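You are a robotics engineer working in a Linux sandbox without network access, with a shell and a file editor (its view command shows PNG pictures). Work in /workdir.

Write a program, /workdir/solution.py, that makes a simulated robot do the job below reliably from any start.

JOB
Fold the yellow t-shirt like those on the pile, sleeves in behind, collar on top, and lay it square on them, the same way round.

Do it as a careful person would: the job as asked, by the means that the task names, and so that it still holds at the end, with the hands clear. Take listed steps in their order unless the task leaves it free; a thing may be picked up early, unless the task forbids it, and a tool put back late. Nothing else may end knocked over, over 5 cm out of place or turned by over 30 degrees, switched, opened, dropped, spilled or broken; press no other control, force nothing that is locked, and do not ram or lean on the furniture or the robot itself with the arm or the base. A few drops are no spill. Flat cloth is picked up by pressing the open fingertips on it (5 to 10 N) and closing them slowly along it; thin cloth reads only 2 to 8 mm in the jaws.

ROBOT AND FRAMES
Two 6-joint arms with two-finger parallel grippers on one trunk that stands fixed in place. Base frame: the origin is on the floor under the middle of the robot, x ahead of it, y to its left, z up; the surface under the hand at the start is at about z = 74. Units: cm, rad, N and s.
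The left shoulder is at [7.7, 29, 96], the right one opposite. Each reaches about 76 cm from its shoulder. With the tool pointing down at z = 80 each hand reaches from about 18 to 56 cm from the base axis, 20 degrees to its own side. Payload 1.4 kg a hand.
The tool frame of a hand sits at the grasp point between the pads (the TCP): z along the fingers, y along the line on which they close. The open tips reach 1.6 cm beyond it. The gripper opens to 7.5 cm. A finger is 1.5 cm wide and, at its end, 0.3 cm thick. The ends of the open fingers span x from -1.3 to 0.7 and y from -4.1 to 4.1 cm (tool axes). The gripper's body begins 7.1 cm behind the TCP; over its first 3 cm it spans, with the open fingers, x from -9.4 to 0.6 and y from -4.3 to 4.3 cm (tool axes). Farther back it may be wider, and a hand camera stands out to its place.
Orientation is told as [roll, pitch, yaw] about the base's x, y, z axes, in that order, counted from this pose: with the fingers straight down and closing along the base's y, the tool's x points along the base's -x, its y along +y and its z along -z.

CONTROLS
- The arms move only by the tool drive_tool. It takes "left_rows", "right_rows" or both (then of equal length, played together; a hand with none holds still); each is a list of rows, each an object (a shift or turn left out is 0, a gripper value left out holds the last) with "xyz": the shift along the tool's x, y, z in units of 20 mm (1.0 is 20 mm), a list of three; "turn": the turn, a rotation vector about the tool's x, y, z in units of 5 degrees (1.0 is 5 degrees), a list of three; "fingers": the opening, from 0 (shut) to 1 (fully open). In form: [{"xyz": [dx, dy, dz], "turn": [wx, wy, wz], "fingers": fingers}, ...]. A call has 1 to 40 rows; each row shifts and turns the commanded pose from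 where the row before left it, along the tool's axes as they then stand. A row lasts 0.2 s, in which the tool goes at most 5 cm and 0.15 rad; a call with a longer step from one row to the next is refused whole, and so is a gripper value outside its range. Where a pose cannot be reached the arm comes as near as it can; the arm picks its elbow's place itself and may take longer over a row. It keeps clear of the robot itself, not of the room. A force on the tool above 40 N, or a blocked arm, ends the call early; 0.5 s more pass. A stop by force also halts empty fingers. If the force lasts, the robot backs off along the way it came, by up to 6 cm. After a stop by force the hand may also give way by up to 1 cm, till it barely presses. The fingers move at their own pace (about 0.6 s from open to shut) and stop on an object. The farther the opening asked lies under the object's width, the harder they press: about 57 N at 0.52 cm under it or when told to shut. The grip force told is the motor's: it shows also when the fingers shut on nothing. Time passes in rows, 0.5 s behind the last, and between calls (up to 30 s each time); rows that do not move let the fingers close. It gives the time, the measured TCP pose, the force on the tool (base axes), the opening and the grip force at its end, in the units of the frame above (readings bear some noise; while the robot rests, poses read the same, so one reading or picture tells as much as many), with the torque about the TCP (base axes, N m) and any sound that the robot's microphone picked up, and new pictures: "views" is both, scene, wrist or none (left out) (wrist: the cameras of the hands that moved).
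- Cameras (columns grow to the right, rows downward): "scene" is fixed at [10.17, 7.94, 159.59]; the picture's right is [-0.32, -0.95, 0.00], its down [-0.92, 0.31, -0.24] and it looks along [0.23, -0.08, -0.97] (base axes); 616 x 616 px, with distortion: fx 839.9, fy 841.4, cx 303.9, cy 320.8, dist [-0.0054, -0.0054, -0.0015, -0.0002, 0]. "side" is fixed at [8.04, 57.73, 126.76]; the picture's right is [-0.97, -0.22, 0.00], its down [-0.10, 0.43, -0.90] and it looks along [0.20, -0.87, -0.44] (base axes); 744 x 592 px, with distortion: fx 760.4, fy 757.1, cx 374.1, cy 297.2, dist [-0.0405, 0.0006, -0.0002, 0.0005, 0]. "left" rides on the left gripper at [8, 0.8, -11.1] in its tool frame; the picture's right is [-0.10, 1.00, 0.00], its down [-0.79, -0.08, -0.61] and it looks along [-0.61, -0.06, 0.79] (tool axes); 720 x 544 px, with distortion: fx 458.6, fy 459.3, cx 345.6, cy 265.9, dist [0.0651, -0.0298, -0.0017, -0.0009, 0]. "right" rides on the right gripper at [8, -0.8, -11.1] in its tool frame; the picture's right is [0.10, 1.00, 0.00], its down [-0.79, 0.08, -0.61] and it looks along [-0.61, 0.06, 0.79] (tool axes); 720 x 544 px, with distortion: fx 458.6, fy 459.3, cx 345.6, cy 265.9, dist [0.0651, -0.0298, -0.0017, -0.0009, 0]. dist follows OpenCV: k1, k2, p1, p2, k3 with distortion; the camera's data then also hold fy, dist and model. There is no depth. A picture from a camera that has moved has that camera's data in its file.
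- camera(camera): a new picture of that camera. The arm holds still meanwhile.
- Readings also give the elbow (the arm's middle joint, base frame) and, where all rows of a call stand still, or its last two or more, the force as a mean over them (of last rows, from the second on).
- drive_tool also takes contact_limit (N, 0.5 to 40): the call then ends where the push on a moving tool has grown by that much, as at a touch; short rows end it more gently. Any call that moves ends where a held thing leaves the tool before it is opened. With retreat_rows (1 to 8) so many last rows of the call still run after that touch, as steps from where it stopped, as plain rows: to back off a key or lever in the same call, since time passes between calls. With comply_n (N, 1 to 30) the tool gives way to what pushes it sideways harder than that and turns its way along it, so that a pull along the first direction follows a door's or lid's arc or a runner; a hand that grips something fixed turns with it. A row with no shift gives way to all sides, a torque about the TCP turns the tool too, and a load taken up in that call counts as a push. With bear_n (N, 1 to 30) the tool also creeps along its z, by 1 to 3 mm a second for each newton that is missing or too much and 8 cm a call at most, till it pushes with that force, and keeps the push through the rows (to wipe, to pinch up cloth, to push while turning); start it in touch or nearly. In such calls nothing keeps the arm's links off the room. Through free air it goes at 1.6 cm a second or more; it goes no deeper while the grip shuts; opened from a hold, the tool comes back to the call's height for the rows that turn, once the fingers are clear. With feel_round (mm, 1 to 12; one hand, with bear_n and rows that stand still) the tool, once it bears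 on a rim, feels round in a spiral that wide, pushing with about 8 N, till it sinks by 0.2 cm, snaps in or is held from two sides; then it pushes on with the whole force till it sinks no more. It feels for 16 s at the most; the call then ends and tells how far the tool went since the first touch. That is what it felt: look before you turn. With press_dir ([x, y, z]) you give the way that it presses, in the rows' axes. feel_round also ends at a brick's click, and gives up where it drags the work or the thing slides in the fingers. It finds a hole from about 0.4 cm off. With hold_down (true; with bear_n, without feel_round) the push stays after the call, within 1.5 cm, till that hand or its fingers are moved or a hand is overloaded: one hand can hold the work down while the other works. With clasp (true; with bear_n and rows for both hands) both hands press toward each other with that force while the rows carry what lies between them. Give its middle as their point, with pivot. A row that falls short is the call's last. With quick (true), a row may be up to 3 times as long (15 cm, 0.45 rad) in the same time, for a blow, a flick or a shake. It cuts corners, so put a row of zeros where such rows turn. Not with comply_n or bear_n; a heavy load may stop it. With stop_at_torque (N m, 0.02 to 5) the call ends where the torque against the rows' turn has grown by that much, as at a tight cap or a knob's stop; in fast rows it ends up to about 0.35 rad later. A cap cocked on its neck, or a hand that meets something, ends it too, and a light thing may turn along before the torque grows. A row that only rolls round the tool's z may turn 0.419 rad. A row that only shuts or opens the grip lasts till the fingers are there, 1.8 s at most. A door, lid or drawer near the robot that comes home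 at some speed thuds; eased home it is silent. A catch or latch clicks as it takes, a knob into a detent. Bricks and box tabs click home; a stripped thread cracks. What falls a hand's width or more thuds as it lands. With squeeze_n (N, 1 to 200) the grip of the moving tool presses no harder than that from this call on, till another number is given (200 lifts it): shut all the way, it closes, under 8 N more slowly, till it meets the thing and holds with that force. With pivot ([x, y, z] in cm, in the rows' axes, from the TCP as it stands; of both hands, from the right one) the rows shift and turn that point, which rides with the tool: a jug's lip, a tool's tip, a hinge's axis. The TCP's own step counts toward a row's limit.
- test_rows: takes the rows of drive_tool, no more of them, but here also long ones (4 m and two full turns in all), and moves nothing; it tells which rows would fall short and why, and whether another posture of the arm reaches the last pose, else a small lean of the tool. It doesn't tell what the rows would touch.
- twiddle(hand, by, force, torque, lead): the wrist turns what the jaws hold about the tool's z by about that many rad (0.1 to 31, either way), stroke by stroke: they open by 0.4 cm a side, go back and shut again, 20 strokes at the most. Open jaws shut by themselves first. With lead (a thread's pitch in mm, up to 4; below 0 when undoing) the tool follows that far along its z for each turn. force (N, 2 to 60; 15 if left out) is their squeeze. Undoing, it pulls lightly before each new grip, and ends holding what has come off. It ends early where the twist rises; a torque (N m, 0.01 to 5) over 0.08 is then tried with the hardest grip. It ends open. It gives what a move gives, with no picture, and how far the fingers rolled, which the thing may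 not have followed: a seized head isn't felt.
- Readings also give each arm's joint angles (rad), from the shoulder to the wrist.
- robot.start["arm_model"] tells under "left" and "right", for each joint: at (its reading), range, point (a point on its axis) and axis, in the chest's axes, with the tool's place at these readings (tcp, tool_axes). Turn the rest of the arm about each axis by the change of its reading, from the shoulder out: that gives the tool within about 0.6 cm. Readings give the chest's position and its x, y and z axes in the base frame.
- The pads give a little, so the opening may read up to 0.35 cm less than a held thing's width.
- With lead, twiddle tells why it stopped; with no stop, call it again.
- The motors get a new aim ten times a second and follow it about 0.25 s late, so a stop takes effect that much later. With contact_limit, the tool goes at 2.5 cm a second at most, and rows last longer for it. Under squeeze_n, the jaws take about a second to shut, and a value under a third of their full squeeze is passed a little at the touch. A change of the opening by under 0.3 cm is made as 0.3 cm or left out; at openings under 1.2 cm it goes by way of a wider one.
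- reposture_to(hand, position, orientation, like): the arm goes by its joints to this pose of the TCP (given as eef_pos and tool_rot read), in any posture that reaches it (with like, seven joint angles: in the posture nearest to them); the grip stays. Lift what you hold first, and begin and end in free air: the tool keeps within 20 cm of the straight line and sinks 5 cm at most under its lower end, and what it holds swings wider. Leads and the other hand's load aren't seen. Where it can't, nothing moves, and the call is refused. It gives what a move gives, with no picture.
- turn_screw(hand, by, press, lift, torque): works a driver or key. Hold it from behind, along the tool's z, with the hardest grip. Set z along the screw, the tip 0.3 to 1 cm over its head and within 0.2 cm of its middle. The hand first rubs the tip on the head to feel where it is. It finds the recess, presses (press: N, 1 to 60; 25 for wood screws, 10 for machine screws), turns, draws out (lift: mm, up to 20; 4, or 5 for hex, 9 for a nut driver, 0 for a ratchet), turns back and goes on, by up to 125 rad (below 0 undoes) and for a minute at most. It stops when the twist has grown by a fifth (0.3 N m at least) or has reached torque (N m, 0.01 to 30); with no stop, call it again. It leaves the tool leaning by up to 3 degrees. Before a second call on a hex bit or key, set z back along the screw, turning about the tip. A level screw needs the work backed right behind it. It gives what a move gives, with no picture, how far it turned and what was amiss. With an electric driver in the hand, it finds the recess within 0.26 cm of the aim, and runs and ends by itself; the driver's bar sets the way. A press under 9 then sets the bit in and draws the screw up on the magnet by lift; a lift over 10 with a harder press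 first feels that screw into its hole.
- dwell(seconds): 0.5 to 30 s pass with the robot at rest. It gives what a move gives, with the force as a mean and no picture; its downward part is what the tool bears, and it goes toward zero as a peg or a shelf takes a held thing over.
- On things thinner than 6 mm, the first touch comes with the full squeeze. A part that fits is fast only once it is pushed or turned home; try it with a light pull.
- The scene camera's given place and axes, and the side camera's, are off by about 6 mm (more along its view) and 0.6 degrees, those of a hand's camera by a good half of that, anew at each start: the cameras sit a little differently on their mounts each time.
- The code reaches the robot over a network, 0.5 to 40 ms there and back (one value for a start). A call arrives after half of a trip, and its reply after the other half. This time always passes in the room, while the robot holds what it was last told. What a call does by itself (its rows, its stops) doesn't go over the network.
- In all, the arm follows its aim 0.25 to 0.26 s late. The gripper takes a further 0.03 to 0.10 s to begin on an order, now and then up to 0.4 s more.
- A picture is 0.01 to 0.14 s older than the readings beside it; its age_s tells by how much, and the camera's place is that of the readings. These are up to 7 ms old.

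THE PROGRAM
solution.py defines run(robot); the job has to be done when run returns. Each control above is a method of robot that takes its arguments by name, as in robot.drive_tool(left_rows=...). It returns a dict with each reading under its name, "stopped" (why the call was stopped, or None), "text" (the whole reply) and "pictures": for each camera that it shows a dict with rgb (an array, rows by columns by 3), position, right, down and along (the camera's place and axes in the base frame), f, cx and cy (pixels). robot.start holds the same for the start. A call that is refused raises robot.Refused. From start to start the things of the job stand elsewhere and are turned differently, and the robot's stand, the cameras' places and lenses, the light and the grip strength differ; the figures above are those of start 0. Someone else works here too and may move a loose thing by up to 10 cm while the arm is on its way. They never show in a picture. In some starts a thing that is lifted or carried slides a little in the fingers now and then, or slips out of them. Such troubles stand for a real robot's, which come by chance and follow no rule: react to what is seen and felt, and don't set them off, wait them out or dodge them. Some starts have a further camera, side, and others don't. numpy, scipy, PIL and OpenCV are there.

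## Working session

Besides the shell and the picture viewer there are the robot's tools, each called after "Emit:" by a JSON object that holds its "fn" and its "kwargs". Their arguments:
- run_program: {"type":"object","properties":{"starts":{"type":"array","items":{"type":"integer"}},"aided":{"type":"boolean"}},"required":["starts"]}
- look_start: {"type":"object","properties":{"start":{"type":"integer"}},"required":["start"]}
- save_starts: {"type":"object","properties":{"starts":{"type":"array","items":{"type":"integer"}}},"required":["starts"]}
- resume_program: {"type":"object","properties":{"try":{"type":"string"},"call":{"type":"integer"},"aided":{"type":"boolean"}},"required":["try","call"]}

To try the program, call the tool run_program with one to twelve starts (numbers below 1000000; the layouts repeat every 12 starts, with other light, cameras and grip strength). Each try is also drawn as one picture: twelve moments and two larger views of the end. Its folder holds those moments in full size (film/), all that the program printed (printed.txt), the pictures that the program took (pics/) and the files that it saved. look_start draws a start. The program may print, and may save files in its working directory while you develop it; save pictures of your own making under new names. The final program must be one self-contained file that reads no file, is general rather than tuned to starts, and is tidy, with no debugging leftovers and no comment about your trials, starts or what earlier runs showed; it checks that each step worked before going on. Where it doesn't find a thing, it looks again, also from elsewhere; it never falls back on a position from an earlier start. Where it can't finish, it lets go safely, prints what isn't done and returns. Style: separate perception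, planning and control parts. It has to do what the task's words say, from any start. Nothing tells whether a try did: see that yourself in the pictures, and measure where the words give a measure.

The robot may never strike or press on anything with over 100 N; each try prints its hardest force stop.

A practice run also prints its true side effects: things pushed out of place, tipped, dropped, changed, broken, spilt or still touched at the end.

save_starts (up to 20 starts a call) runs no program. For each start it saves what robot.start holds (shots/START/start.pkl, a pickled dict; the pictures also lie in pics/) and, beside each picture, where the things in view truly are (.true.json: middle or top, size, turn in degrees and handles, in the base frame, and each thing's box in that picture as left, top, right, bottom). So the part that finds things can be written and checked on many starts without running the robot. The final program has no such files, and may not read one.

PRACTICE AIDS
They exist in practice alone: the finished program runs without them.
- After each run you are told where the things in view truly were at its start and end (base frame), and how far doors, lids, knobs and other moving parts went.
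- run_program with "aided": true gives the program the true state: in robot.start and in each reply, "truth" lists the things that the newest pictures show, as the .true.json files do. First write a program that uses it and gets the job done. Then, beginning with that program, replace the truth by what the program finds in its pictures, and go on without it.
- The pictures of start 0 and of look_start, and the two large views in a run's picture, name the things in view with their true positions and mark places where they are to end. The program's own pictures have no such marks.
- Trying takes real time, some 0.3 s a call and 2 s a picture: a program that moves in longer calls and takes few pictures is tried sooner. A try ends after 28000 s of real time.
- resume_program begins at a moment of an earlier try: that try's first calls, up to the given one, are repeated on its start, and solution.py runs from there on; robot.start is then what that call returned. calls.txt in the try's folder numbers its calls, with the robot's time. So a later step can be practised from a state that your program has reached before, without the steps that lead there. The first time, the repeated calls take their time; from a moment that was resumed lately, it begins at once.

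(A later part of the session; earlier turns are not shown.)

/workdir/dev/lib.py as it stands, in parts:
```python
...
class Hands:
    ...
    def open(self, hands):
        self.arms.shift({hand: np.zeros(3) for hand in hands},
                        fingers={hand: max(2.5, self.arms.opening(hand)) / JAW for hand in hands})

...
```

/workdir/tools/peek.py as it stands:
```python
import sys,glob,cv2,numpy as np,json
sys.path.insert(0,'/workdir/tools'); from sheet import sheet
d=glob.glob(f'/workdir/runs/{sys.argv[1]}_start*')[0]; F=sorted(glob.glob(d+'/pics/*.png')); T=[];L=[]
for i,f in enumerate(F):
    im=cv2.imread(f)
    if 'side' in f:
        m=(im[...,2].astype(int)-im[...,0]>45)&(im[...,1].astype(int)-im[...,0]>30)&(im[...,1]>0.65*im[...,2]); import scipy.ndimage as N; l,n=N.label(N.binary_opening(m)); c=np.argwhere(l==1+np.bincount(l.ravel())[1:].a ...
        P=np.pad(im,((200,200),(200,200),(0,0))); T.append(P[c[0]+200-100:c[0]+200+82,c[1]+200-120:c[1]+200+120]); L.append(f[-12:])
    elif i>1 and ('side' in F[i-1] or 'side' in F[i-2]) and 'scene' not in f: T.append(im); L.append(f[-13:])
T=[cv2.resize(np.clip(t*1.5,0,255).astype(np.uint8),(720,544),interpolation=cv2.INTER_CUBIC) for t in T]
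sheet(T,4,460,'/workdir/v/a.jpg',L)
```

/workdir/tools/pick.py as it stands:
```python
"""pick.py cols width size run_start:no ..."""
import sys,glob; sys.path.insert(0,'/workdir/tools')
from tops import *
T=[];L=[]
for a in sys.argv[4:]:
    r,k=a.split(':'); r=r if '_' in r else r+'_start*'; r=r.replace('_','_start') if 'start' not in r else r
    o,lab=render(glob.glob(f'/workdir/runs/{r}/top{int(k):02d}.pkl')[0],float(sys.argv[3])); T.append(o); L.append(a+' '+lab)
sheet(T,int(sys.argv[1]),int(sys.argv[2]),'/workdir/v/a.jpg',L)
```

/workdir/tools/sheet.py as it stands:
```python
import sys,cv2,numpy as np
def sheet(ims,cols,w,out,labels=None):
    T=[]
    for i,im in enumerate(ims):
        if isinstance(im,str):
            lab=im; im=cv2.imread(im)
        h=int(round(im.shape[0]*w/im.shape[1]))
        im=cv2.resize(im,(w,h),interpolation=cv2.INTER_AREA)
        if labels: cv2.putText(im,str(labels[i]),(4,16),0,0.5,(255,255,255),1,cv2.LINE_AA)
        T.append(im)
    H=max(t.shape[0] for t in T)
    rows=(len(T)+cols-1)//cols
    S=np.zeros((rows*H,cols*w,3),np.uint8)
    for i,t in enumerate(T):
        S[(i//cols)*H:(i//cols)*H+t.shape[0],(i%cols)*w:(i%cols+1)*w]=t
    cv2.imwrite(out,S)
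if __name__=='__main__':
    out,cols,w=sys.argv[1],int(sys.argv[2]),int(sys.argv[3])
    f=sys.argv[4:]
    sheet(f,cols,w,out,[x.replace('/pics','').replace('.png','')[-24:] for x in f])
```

```bash
cd /workdir; grep -v '^t=' runs/078_start5/log.txt | cut -c1-160; W=300 S=36 python3 tools/tops.py 078; cp v/a.jpg v/b.jpg; python3 tools/peek.py 078; python3 -c "
import cv2,numpy as np
a,b=cv2.imread('v/a.jpg'),cv2.imread('v/b.jpg'); cv2.imwrite('v/a.jpg',np.vstack([a,np.pad(b,((0,0),(0,a.shape[1]-b.shape[1]),(0,0)))]))"
```

```text
resumed /workdir/runs/074_start5/state0322.pkl 0.0
STEP lay_on_pile t 491.4 call 322
  T [[55.2, 4.2, 74.7], [51.7, -4.2, 74.7], [50.2, -0.5, 75.2], [45.3, 4.5, 74.9]] [55.5, 1.5, 74.8] 0.29 78.1
  SURVEY 1 area 342 t 497.7 cpu 2 real 9
  PACKET (46.9,-0.2,6) size [18.8 19.5] h1.5 fill 0.93 stray 0.4 TRIAL 5.5 4.7 0.2 6 0.2
  pinch {'left': (array([50.2,  5.3]), -1.0, array([ -5., -12.])), 'right': (array([51.2, -4.2]), -1.0, array([11., 13.]))} 0.2
  close left [-0.3  0.6] 0.39
  close right [-0.1 -0.4] 0.38
  HELD [0.84, 0.83] 9.6
  T [[55.4, 5.5, 76.6], [52.1, -3.8, 77.2], [50.6, -0.4, 75.5], [46.0, 3.8, 76.7]] [56.1, 2.0, 76.4] 0.22 82.5
  T [[55.0, 6.4, 74.8], [52.2, -4.3, 74.7], [50.0, -0.2, 75.1], [45.2, 4.2, 75.1]] [56.1, 2.3, 74.8] 0.28 78.3
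  SURVEY 2 area 340 t 525.5 cpu 4 real 82
  PACKET (47.3,-0.4,10) size [19.2 19.2] h1.5 fill 0.93 stray 0.6 TRIAL 5.5 5.3 0.2 6 0.2
  pinch {'left': (array([50.6,  4.4]), -1.0, array([ -4., -12.])), 'right': (array([51.8, -2.6]), -1.0, array([10., 13.]))} 0.44
  close left [-0.3  0.8] 0.48
  close right [ 0.  -0.4] 0.48
  TROUBLE a move ended early: stopped in row 2 (left hand): the force on the tool passed its limit at 40 N (the readings are from after the stop); the commanded
STEP spread t 544.2 call 358
  T [[55.2, 4.4, 74.8], [52.0, -4.9, 74.7], [49.6, -1.1, 75.3], [45.0, 3.1, 75.1]] [55.7, 1.7, 75.5] 0.28 78.1
  SURVEY 3 area 346 t 549.3 cpu 7 real 129
  SEEN None (38.9,-1.9,13) 0.33 1
  pinch {'right': (array([42.3, -8.9]), 0.0, array([0., 0.]))} 0.1
  close right [-0.3  0.1] 0.49
  HELD [0.34] 0.0
  LAY tip (30.0,19.5,300)
STEP spread t 575.4 call 374
  T [[38.5, -0.9, 74.7], [35.7, 8.9, 75.7], [37.0, 13.5, 76.7], [36.9, -0.7, 74.1]] [42.4, 11.4, 76.1] 0.35 78.1
  SURVEY 4 area 423 t 580.4 cpu 10 real 198
  SEEN None (42.5,11.7,180) 0.31 -1
  pinch {'right': (array([36.6,  0.7]), 0.0, array([0., 0.]))} 0.0
  close right [-0.3 -0.1] 0.54
  HELD [0.25] 0.0
  LAY tip (30.0,19.5,300)
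STEP spread t 606.2 call 390
  T [[31.2, 22.1, 75.3], [39.0, -1.1, 75.8], [56.1, -8.9, 74.7], [30.7, 18.8, 74.7]] [36.5, -2.1, 74.2] 0.42 78.3
  SURVEY 5 area 501 t 611.2 cpu 12 real 257
  SEEN None (51.4,6.9,213) 0.25 -1
  ENDS 36.6 0.2
  LAY ends (25.5,0.0,0) 0.4
  pinch {'left': (array([31. , 20.3]), 0.0, array([0., 0.])), 'right': (array([54.7, -7.6]), 0.0, array([13., 20.]))} 0.2
  close left [-0.4 -0.1] 0.6
  close right [ 0.1 -0.6] 0.43
  HELD [0.21, 0.22] 36.6
  GAP 36.6 48.5
STEP spread t 649.9 call 419
  T [[26.1, 22.4, 75.1], [29.9, 4.2, 74.1], [24.9, -24.1, 74.7], [45.7, 9.2, 74.9]] [37.0, -12.9, 74.2] 0.57 76.5
  SURVEY 6 area 684 t 652.3 cpu 16 real 352
  SEEN ('(24.5,-1.1,318) folds[(221, 2.9)] misfit 0.61', 1) (24.2,-0.6,317) 0.11 1
  option shoulders 0.6 -38 1.06
  option side 1.7 58 0.86
  option side 9.2 -122 0.86
  option side 2.4 60 0.97
  option side 6.4 -120 0.97
  LAY shoulders (28.5,0.0,0) 2.3
  pinch {'left': (array([41.5, -0.9]), 10.0, array([ -2., -30.])), 'right': (array([ 26.5, -19.9]), -10.0, array([-6., -1.]))} 0.57
  close left [0.1 0.8] 0.6
  close right [-0.1 -0.1] 0.55
  HELD [0.15, 0.41] 24.2
  GAP 24.2 30.4
  TROUBLE a move ended early: stopped in row 11 (right hand): the force on the tool passed its limit at 40 N (the readings are from after the stop); the command
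  LAY tip (30.0,-19.5,60)
STEP spread t 702.2 call 452
  T [[43.6, 7.4, 74.8], [50.9, 12.8, 74.2], [48.4, 1.6, 74.1], [31.5, -12.5, 74.6]] [42.6, -18.6, 74.2] 0.5 78.7
  SURVEY 7 area 601 t 707.3 cpu 20 real 519
  SEEN None (32.9,-4.0,304) 0.22 -1
  pinch {'left': (array([50.4, 10.3]), 0.0, array([0., 0.]))} 0.01
  close left [-0.1  0.1] 0.47
  HELD [0.22] 0.0
  LAY tip (30.0,-19.5,60)
STEP spread t 731.5 call 468
  T [[33.9, -6.6, 74.1], [31.8, -21.4, 75.2], [37.6, -2.5, 74.1], [47.5, 7.6, 74.2]] [46.8, 12.3, 74.2] 0.42 78.1
  SURVEY 8 area 523 t 736.7 cpu 23 real 565
  SEEN None (48.5,-14.5,170) 0.3 -1
  ENDS 35.6 0.1
  LAY ends (25.5,0.0,0) 0.4
  pinch {'left': (array([52.6, 10. ]), 0.0, array([10., -7.])), 'right': (array([ 32.6, -19.5]), 0.0, array([0., 0.]))} 0.1
  close left [-0.8  0.6] 0.39
  close right [-0.3  0.1] 0.68
  HELD [0.29, 0.21] 35.6
  GAP 35.6 45.0
STEP spread t 772.4 call 495
  fill [23.3 24.8] [0.1 0. ] 0.6
  T [[45.1, -2.1, 74.2], [24.2, -18.0, 74.9], [40.6, 1.7, 74.8], [33.3, 25.2, 74.2]] [27.6, 21.1, 74.2] 0.55 76.4
  SURVEY 9 area 657 t 778.8 cpu 27 real 651
  SEEN None (26.3,5.7,310) 0.41 -1
  APEX 23.6 0.6
  LAY apex (25.5,6.0,0) 1.3
  pinch {'left': (array([42.6, -1.1]), 0.0, array([ -3., -30.])), 'right': (array([ 24.1, -15.6]), 0.0, array([-23.,   8.]))} 0.6
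  close left [0.  0.3] 0.68
  close right [-0.1  0. ] 0.81
  HELD [0.2, 0.27] 23.6
  GAP 23.6 28.4
STEP spread t 815.4 call 522
  T [[24.9, 18.8, 76.5], [27.8, -5.1, 75.3], [51.0, -3.1, 74.2], [52.0, 25.4, 74.5]] [58.0, 8.7, 74.3] 0.8 77.3
  SURVEY 10 area 976 t 818.8 cpu 30 real 728
  SEEN ('(41.4,6.2,358) folds[(267, 13.0)] misfit 1.09', 1) (40.3,7.8,3) 0.17 1
  option shoulders 0.4 7 0.98
  option hem 0.7 3 0.78
  option side 27.6 102 1.03
  option side 2.7 -78 1.03
  option side 55.8 105 1.03
  option side 5.5 -75 1.03
  LAY shoulders (28.5,0.0,0) 2.3
  pinch {'left': (array([51.2, 19. ]), 0.0, array([  6., -10.])), 'right': (array([53.8, -3.2]), 0.0, array([14., 27.]))} 0.45
  close left [-0.1  0.6] 0.44
  close right [ 0.  -0.8] 0.43
  HELD [0.24, 0.2] 22.4
  GAP 22.4 28.5
STEP check_flat t 852.4 call 546
  T [[60.5, 12.3, 74.2], [59.6, -12.9, 74.7], [34.9, -19.4, 74.5], [33.6, 18.9, 74.8]] [26.5, 0.5, 74.3] 0.87 77.1
  SURVEY 11 area 1065 t 855.5 cpu 34 real 804
  FLAT (42.6,-0.1,180) folds[] misfit 0.72 [32. 37.] None
  FLAP [-13.   14.1]
  pinch {'right': (array([ 55.5, -12.1]), 0.0, array([18., -0.]))} 0.11
  close right [-0.1 -0.4] 0.58
  HELD [0.2] 0.0
  FLAP [-13.  -14.1]
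  pinch {'left': (array([55.6, 11.6]), 0.0, array([12., -0.]))} 0.05
  close left [-0.6  0.4] 0.69
  HELD [0.2] 0.0
STEP fold_side t 891.2 call 573
  T [[59.0, 7.7, 75.8], [56.4, -7.0, 77.4], [35.8, -19.8, 74.4], [33.1, 19.5, 74.7]] [26.9, -0.3, 74.2] 0.8 77.4
  SURVEY 12 area 972 t 895.4 cpu 36 real 854
  FLAP [ 5.4 20.5]
  pinch {'right': (array([ 37.1, -18.4]), 0.0, array([0., 0.]))} 0.01
  close right [-0.3 -0.1] 0.5
  HELD [0.2] 0.0
  FLAP [  9.5 -21. ]
  pinch {'left': (array([33.2, 18.8]), 0.0, array([0., 0.]))} 0.01
  close left [-0.3  0.1] 0.65
  HELD [0.17] 0.0
STEP fold_side t 933.3 call 600
  T [[59.4, 6.7, 75.9], [56.4, -7.1, 77.5], [35.4, 2.1, 75.3], [32.0, -3.1, 75.5]] [26.8, -0.5, 74.3] 0.54 77.5
  SURVEY 13 area 659 t 937.5 cpu 38 real 915
  STRIP (43.7,-0.8,182) size [36.7 20. ] h0.6 fill 0.90 stray 0.5
  pinch {'left': (array([28.8,  6.3]), -11.0, array([ -6., -17.])), 'right': (array([32. , -7.2]), 1.0, array([-10.,  28.]))} 0.98
  close left [-0.1  0. ] 0.72
  close right [ 0.4 -0.3] 0.33
  HELD [0.31, 0.34] 13.9
  HALVE (30.5,-1.2,2)
  hem [25.  25.3 25.4 25.7 25.7 25.9 25.9 25.9 26.  26.2 25. ] 25.0
STEP lay_on_pile t 966.4 call 620
  T [[54.2, 2.9, 75.0], [49.7, -9.7, 75.2], [49.1, -5.3, 74.6], [49.6, -0.8, 74.7]] [56.0, -0.1, 74.6] 0.31 78.3
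  SURVEY 14 area 366 t 971.6 cpu 42 real 986
  PACKET (48.0,-1.9,5) size [19.1 21.3] h1.5 fill 0.90 stray 0.7 TRIAL 5.5 4.7 0.2 6 0.2
  pinch {'left': (array([51.6,  4.4]), 0.0, array([  1., -11.])), 'right': (array([52.4, -5.4]), -1.0, array([11., 12.]))} 0.16
  close left [-0.3  0.3] 0.43
  close right [ 0.  -0.3] 0.33
  HELD [0.36, 0.63] 9.8
  T [[54.9, 1.8, 75.1], [49.6, -6.9, 80.5], [49.6, -4.9, 76.5], [50.1, -1.6, 75.3]] [56.2, -0.6, 75.1] 0.24 82.7
  T [[54.6, 1.4, 74.8], [48.9, -9.7, 76.3], [48.5, -6.1, 74.8], [49.8, -2.0, 75.0]] [55.9, -1.0, 74.7] 0.3 78.3
  SURVEY 15 area 363 t 999.4 cpu 44 real 1052
  PACKET (47.5,-2.5,9) size [19.7 20.8] h1.5 fill 0.89 stray 0.5 TRIAL 5.5 5.3 0.2 6 0.2
  pinch {'left': (array([51.1,  2.5]), 0.0, array([  2., -11.])), 'right': (array([52.3, -5.2]), -1.0, array([10., 13.]))} 0.36
  close left [-0.1  0.6] 0.54
  close right [ 0.  -0.6] 0.42
  HELD [0.43, 0.66] 7.8
  T [[55.5, 0.2, 74.9], [50.2, -8.3, 79.5], [48.5, -6.0, 77.6], [50.6, -2.9, 75.3]] [56.1, -1.3, 75.7] 0.23 82.7
  T [[55.3, -0.6, 74.9], [49.1, -11.1, 76.0], [47.7, -7.5, 75.1], [50.3, -3.5, 74.7]] [55.8, -2.2, 75.0] 0.3 78.8
  SURVEY 16 area 356 t 1032.9 cpu 47 real 1139
END cpu 47 real 1139Traceback (most recent call last):
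  File "<string>", line 3, in <module>
    a,b=cv2.imread('v/a.jpg'),cv2.imread('v/b.jpg'); cv2.imwrite('v/a.jpg',np.vstack([a,np.pad(b,((0,0),(0,a.shape[1]-b.shape[1]),(0,0)))]))
                                                                                        ~~~~~~^^^^^^^^^^^^^^^^^^^^^^^^^^^^^^^^^^^^^^^^^^^
    pad_width = _as_pairs(pad_width, array.ndim, as_index=True)
    raise ValueError("index can't contain negative values")
ValueError: index can't contain negative values
```

View /workdir/v/a.jpg

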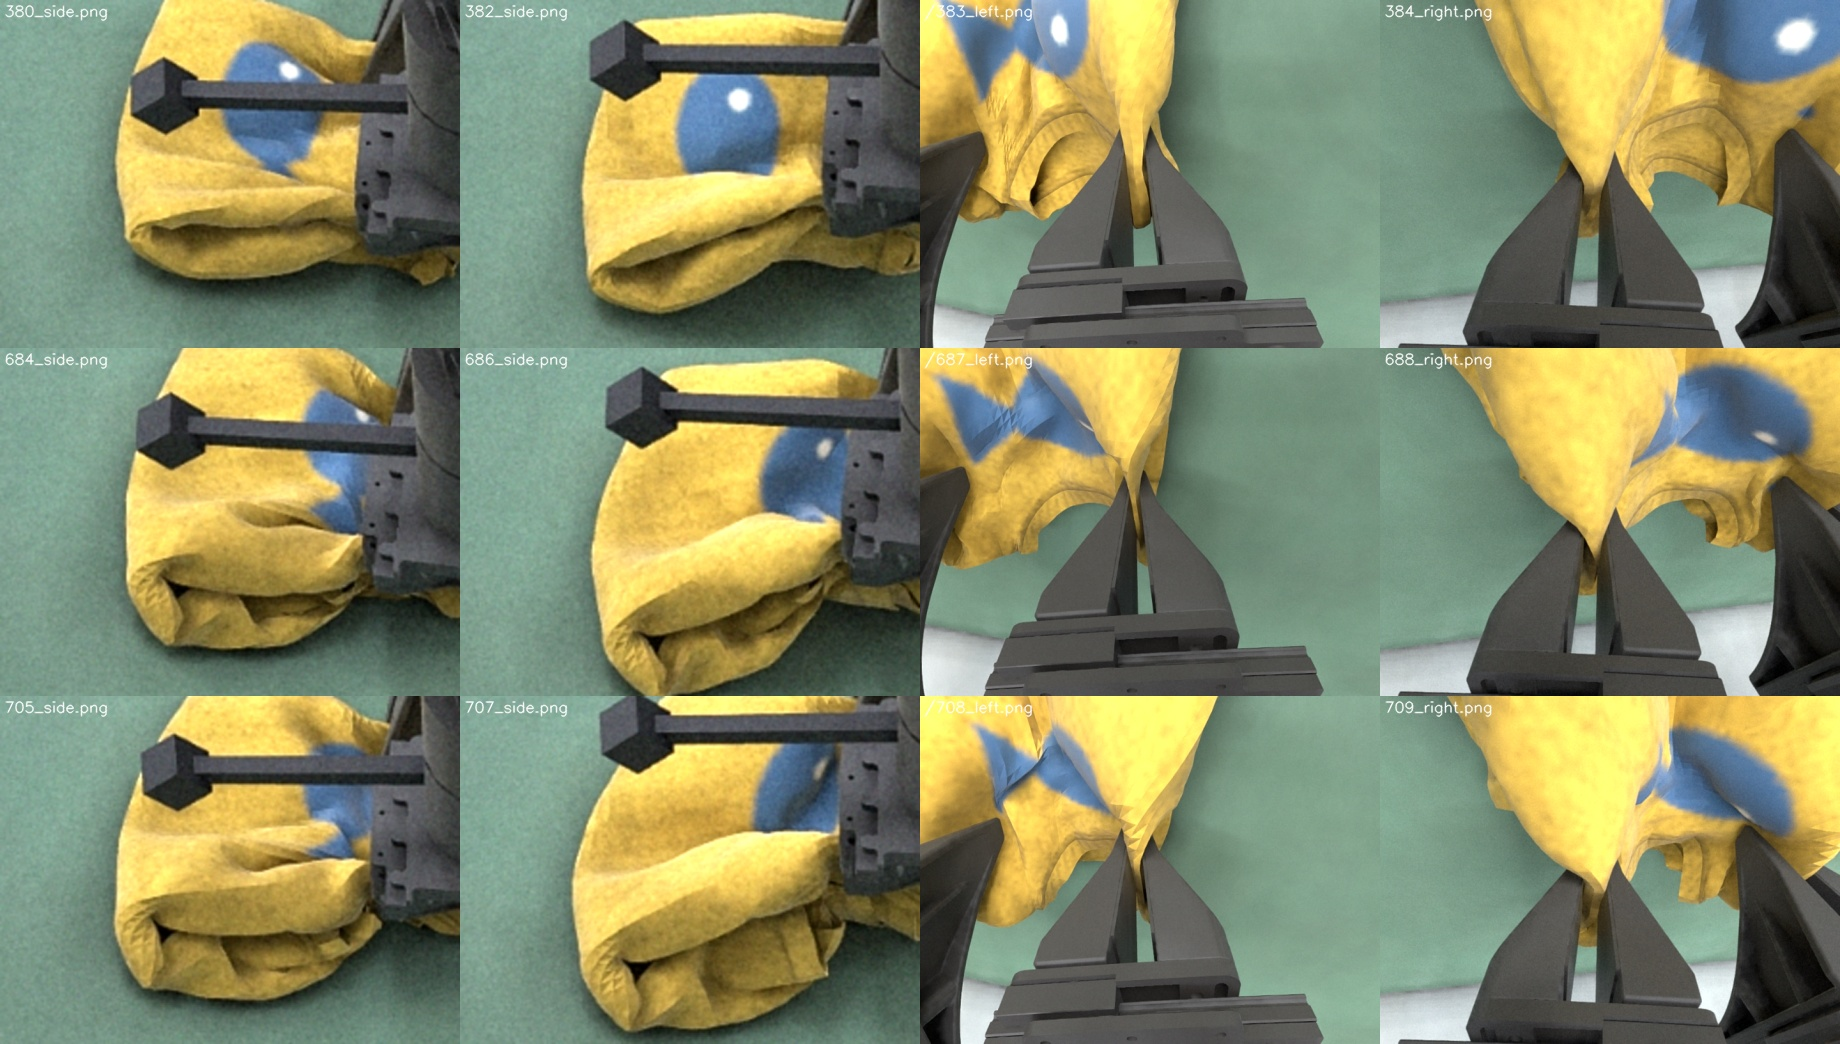

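```bash
cd /workdir; grep -B7 TROUBLE runs/078_start5/log.txt | cut -c1-210; W=450 S=48 C=4 K=8: python3 tools/tops.py 078
```

```text
t=532.5 (0s) l:[49.6 7.7 79.1] e[-0.4 0. -0.4] 1.1d F[ 5. -2. -0.] w6.59 r:[52.2 -5.9 79.6] e[-0.2 -0.  0.1] 0.4d F[-6. -2. 0.] w6.58  
  close left [-0.3  0.8] 0.48
  close right [ 0.  -0.4] 0.48
t=533.8 (2s) l:[50.4 7.1 77.6] e[-0.2 -0.  0. ] 1.0d F[-5. 2. 1.] w6.59  
t=538.6 (11s) l:[52.4 3.3 76. ] e[ 1.2 -0.6 -0.1] 4.1d F[ 4. 6. 27.] w0.67  
t=539.7 (5s) r:[52.2 -5.9 77.4] e[-0.4 -0.2 0.2] 0.6d F[ 1. -1. 1.] w6.58  
t=540.5 (3s) r:[52.3 -5.8 77.3] e[0. 0. 0.] 0.0d F[ 1. -0. -0.] w6.58 stopped in row 2 (left hand): the force on the tool passed its limit at 40 N (th 
  TROUBLE a move ended early: stopped in row 2 (left hand): the force on the tool passed its limit at 40 N (the readings are from after the stop); the commanded pose is now the measured one
--
t=676.5 (3s) l:[ 61.1 12.5 109.7] e[ 0.2 -0.2 -0.3] 0.8d F[ 4. -2. 1.] w0.15 r:[ 60.9 -13.1 110.4] e[ 0. -0.2 -0.1] 0.6d F[-2. 0. -1.] w0.39  
t=677.2 (3s) l:[ 61.1 13.2 109.8] e[ 0.2 -0. -0.2] 0.8d F[ 5. -1. 3.] w0.15 r:[ 61. -13.7 110.2] e[ 0.1 -0.2 -0.2] 1.0d F[3. 1. 2.] w0.39  
t=678.0 (2s) l:[ 61.1 13.8 109.7] e[ 0.1 -0.1 -0.3] 1.0d F[ 4. -1. 2.] w0.15 r:[ 61. -14.3 110.1] e[ 0.1 -0.2 -0.3] 1.2d F[4. 2. 2.] w0.39  
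t=678.7 (2s) l:[ 61.2 14.4 109.7] e[ 0.2 -0.1 -0.3] 0.9d F[ 5. -2. 1.] w0.15 r:[ 61.1 -14.8 110.1] e[ 0.2 -0.1 -0.4] 1.3d F[5. 1. 1.] w0.39  
t=679.5 (2s) l:[ 61.1 14.9 109.7] e[ 0.2 -0.1 -0.3] 0.9d F[ 3. -1. 1.] w0.15 r:[ 61.1 -15.5 110.2] e[ 0.2 -0.2 -0.3] 1.2d F[5. 2. 1.] w0.39  
  GAP 24.2 30.4
t=682.7 (16s) l:[52.4 14.6 96.1] e[0. 0. 0.] 0.0d F[-1. -1. -1.] w0.15 r:[ 52.1 -14.8 96.5] e[0. 0. 0.] 0.0d F[-3. -0. -2.] w0.39 stopped in row 11 (right hand): the force on the tool passed its limit at 40 N (
  TROUBLE a move ended early: stopped in row 11 (right hand): the force on the tool passed its limit at 40 N (the readings are from after the stop); the commanded pose is now the measured one
```

View /workdir/v/a.jpg

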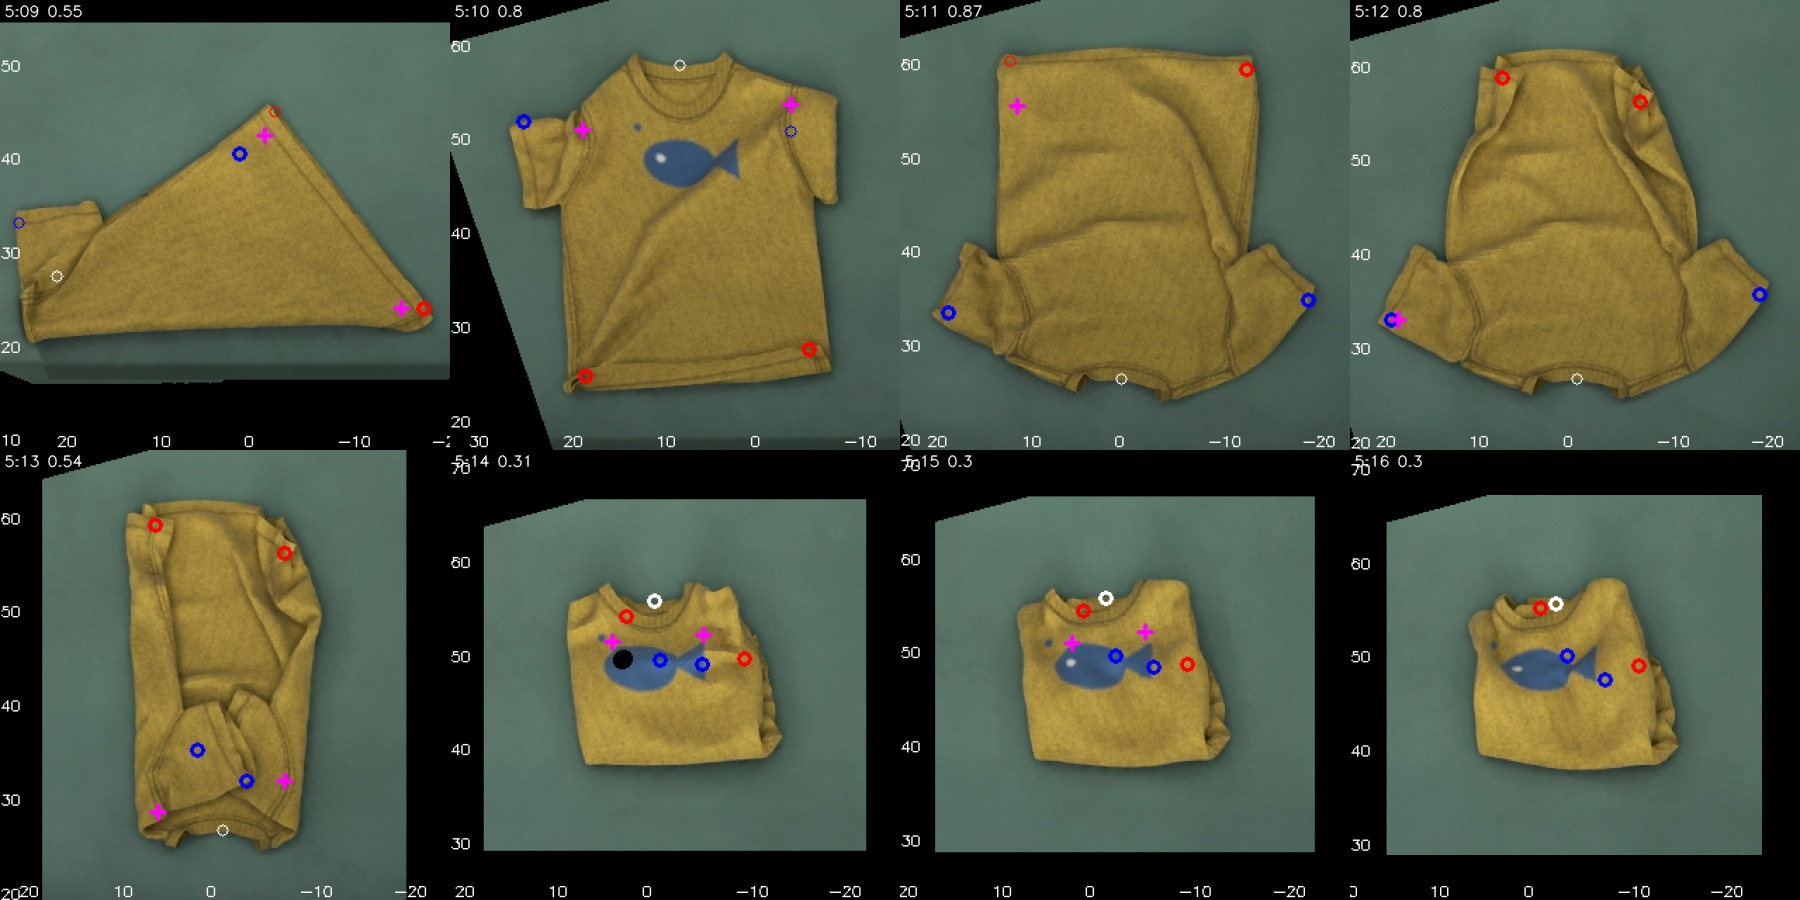

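```bash
cd /workdir; cat > tools/slays.py <<'EOF'
import sys,glob,re
for r in sys.argv[1:]:
  for d in sorted(glob.glob(f'/workdir/runs/{r}_start*'),key=lambda d:int(d.split('start')[-1])):
    on=False
    for l in open(d+'/log.txt'):
        l=l.strip()
        if l.startswith('SURVEY'): n=l.split()[1]; area=l.split()[3]
        if l.startswith('LAY '): on=l.startswith('LAY shoulders') and not l.endswith(' 7.0'); o=d.split('/')[-1].replace('start','')+':'+n+' a'+area
        if on and l.startswith(('HELD','GAP')): o+=' '+l
        if on and l.startswith('TROUBLE'): print(o,l[:50]); on=False
        if on and l.startswith('FLAT'): print(o,'-> a'+area,l[l.index('misfit'):]); on=False
EOF
python3 tools/slays.py 051 052 078; grep -A14 "GAP\|HELD" runs/052_start4/log.txt | sed -n '/t=29[0-9]\|t=3[0-2][0-9]/p' | cut -c1-150 | head -20
```

```text
052_1:8 a1096 HELD [0.2, 0.22] 24.0 GAP 24.0 29.5 -> a1089 misfit 0.80 [52. 41.] None
052_1:10 a1088 HELD [0.18, 0.19] 23.6 GAP 23.6 29.7 -> a1176 misfit 0.34 [54. 55.] None
052_2:8 a984 HELD [0.22, 0.22] 27.1 GAP 27.1 31.6 -> a952 misfit 2.04 [91.  5.] None
052_2:10 a951 HELD [0.28, 0.31] 33.2 GAP 33.2 35.6 -> a810 misfit 1.86 [1. 9.] None
052_3:6 a877 HELD [0.18, 0.18] 20.0 GAP 20.0 25.8 -> a1097 misfit 0.42 [56.  0.] None
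052_3:9 a990 HELD [0.22, 0.3] 14.2 GAP 14.2 14.8 -> a712 misfit 2.11 [0. 0.] None
052_4:8 a859 HELD [0.23, 0.27] 23.3 GAP 23.3 27.9 -> a1134 misfit 0.21 [46. 38.] None
052_4:14 a716 HELD [0.2, 0.55] 26.1 GAP 26.1 31.1 -> a912 misfit 2.33 [90. 43.] None
052_5:9 a1086 HELD [0.15, 0.2] 27.4 GAP 27.4 34.5 -> a1134 misfit 0.30 [57. 26.] None
052_6:6 a820 HELD [0.19, 0.17] 19.9 GAP 19.9 25.0 TROUBLE the shirt slipped out of the fingers
052_6:7 a1010 HELD [0.24, 0.22] 20.2 GAP 20.2 24.4 -> a1077 misfit 0.54 [39. 28.] None
052_6:17 a877 HELD [0.19, 0.22] 20.1 GAP 20.1 24.3 -> a1019 misfit 0.89 [18. 17.] None
052_6:19 a1019 HELD [0.22, 0.26] 20.1 GAP 20.1 23.4 -> a1035 misfit 0.99 [34. 22.] None
052_6:21 a1035 HELD [0.22, 0.19] 20.1 GAP 20.1 24.8 -> a1128 misfit 0.31 [41. 41.] None
052_8:13 a1065 HELD [0.34, 0.21] 28.2 GAP 28.2 33.1 -> a848 misfit 1.74 [ 9. 31.] [30.3  9.2]
052_8:16 a1031 HELD [0.16, 0.21] 27.9 GAP 27.9 34.9 -> a984 misfit 1.84 [44. 52.] None
052_8:18 a984 HELD [0.21, 0.31] 33.2 GAP 33.2 35.6 -> a827 misfit 1.97 [31. 35.] None
078_5:6 a684 HELD [0.15, 0.41] 24.2 GAP 24.2 30.4 TROUBLE a move ended early: stopped in row 11 (rig
078_5:10 a976 HELD [0.24, 0.2] 22.4 GAP 22.4 28.5 -> a1065 misfit 0.72 [32. 37.] None
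t=291.1 (3s) l:[30.1 11.6 95.5] e[ 0.4 -0.4 -0.5] 0.8d F[ 2. -1. 0.] w7.49  
t=291.9 (1s) l:[30.2 11.7 95.6] e[ 0.4 -0.3 -0.3] 0.5d F[ 3. -1. -0.] w7.49  
t=315.2 (22s) l:[ 62.2 11.8 109.1] e[-0.1 0.1 -0.7] 1.5d F[ 5. -2. 2.] w0.23 r:[ 62.3 -11.4 109.7] e[-0.2 0.3 -0.6] 1.0d F[4. 2. 2.] w0.27  
t=316.1 (5s) l:[ 62.4 12.5 109.1] e[ 0.  0.1 -0.7] 1.5d F[ 3. -2. 0.] w0.23 r:[ 62.3 -12. 109.6] e[-0.1 0.2 -0.7] 0.9d F[4. 2. 2.] w0.27  
t=316.8 (4s) l:[ 62.4 12.9 109.2] e[ 0. -0. -0.6] 1.3d F[ 5. -2. 2.] w0.23 r:[ 62.3 -12.5 109.8] e[-0.1 0.3 -0.5] 1.0d F[5. 3. 3.] w0.27  
t=317.6 (3s) l:[ 62.4 13.3 109.1] e[ 0.1 -0.3 -0.6] 1.3d F[ 6. -2. 2.] w0.23 r:[ 62.3 -12.9 109.7] e[-0.2 0.4 -0.6] 1.3d F[5. 3. 3.] w0.27  
t=318.3 (3s) l:[ 62.3 13.6 109.3] e[-0.1 -0.6 -0.5] 1.3d F[ 6. -3. 2.] w0.23 r:[ 62.2 -13.2 109.8] e[-0.2 0.6 -0.4] 1.8d F[2. 4. 2.] w0.27  
t=323.3 (21s) l:[30.3 12.8 75.2] e[ 0.3 -0.5 0. ] 1.5d F[ 0. -1. 1.] w0.23 r:[ 30.4 -12.9 75.2] e[0.4 0.5 0. ] 1.4d F[-1. 1. 3.] w0.27  
t=328.9 (21s) l:[30.4 13.1 75.1] e[ 0.4 -0.2 -0.1] 1.1d F[-0. -1. 1.] w2.54 r:[ 30.6 -13.  75.1] e[ 0.6 0.4 -0.1] 1.2d F[-0. 1. 2.] w2.46  
```

```bash
cd /workdir; ls runs/073_start5/pics | grep scene.png | xargs; ls runs/078_start5/pics | grep scene.png | tail -7 | xargs; python3 tools/sheet.py v/a.jpg 4 460 $(ls runs/073_start5/pics/*scene.png | tail -2) $(ls runs/078_start5/pics/*scene.png | tail -4 | head -2)
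```

```text
343_scene.png 360_scene.png 383_scene.png
600_scene.png 627_scene.png 654_scene.png 666_scene.png 674_scene.png 695_scene.png 716_scene.png
```

View /workdir/v/a.jpg

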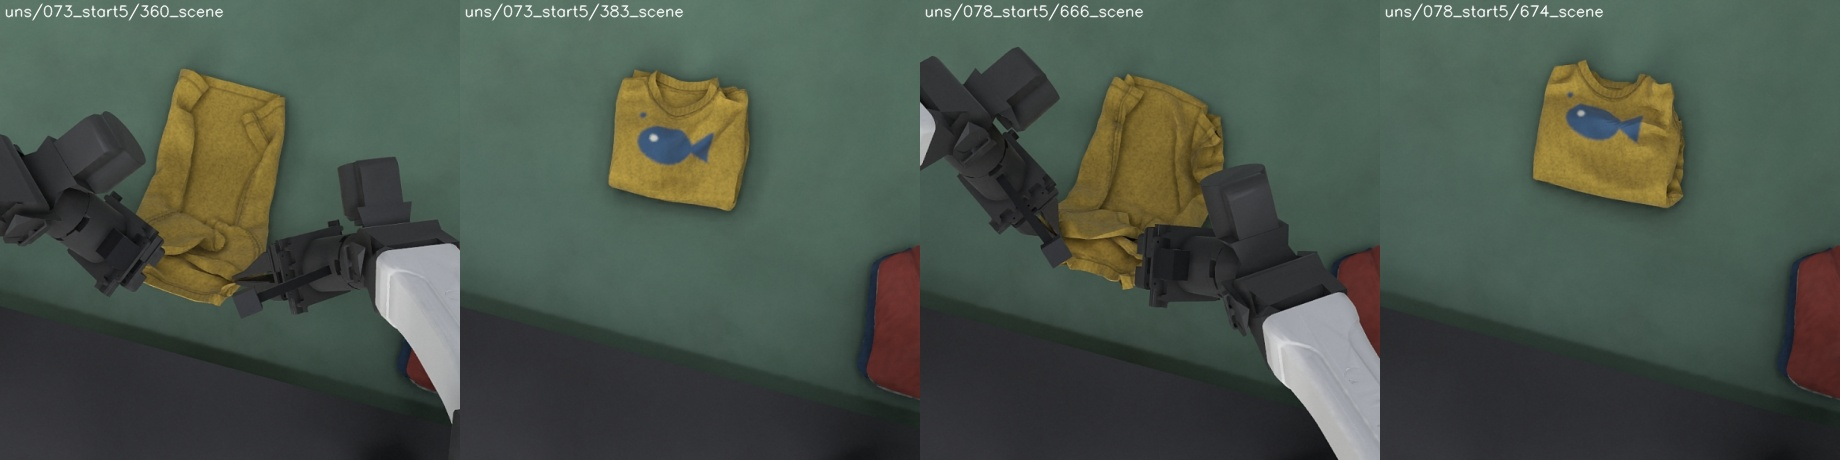

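```bash
cd /workdir; python3 tools/pick.py 6 300 54 052_1:8 052_1:9 052_1:11 052_3:6 052_3:7 052_4:9 052_5:9 052_5:10 052_6:7 052_6:8 052_6:18 052_6:20 052_6:22 078_5:6 078_5:11 052_4:8
```

```text
(no output)
```

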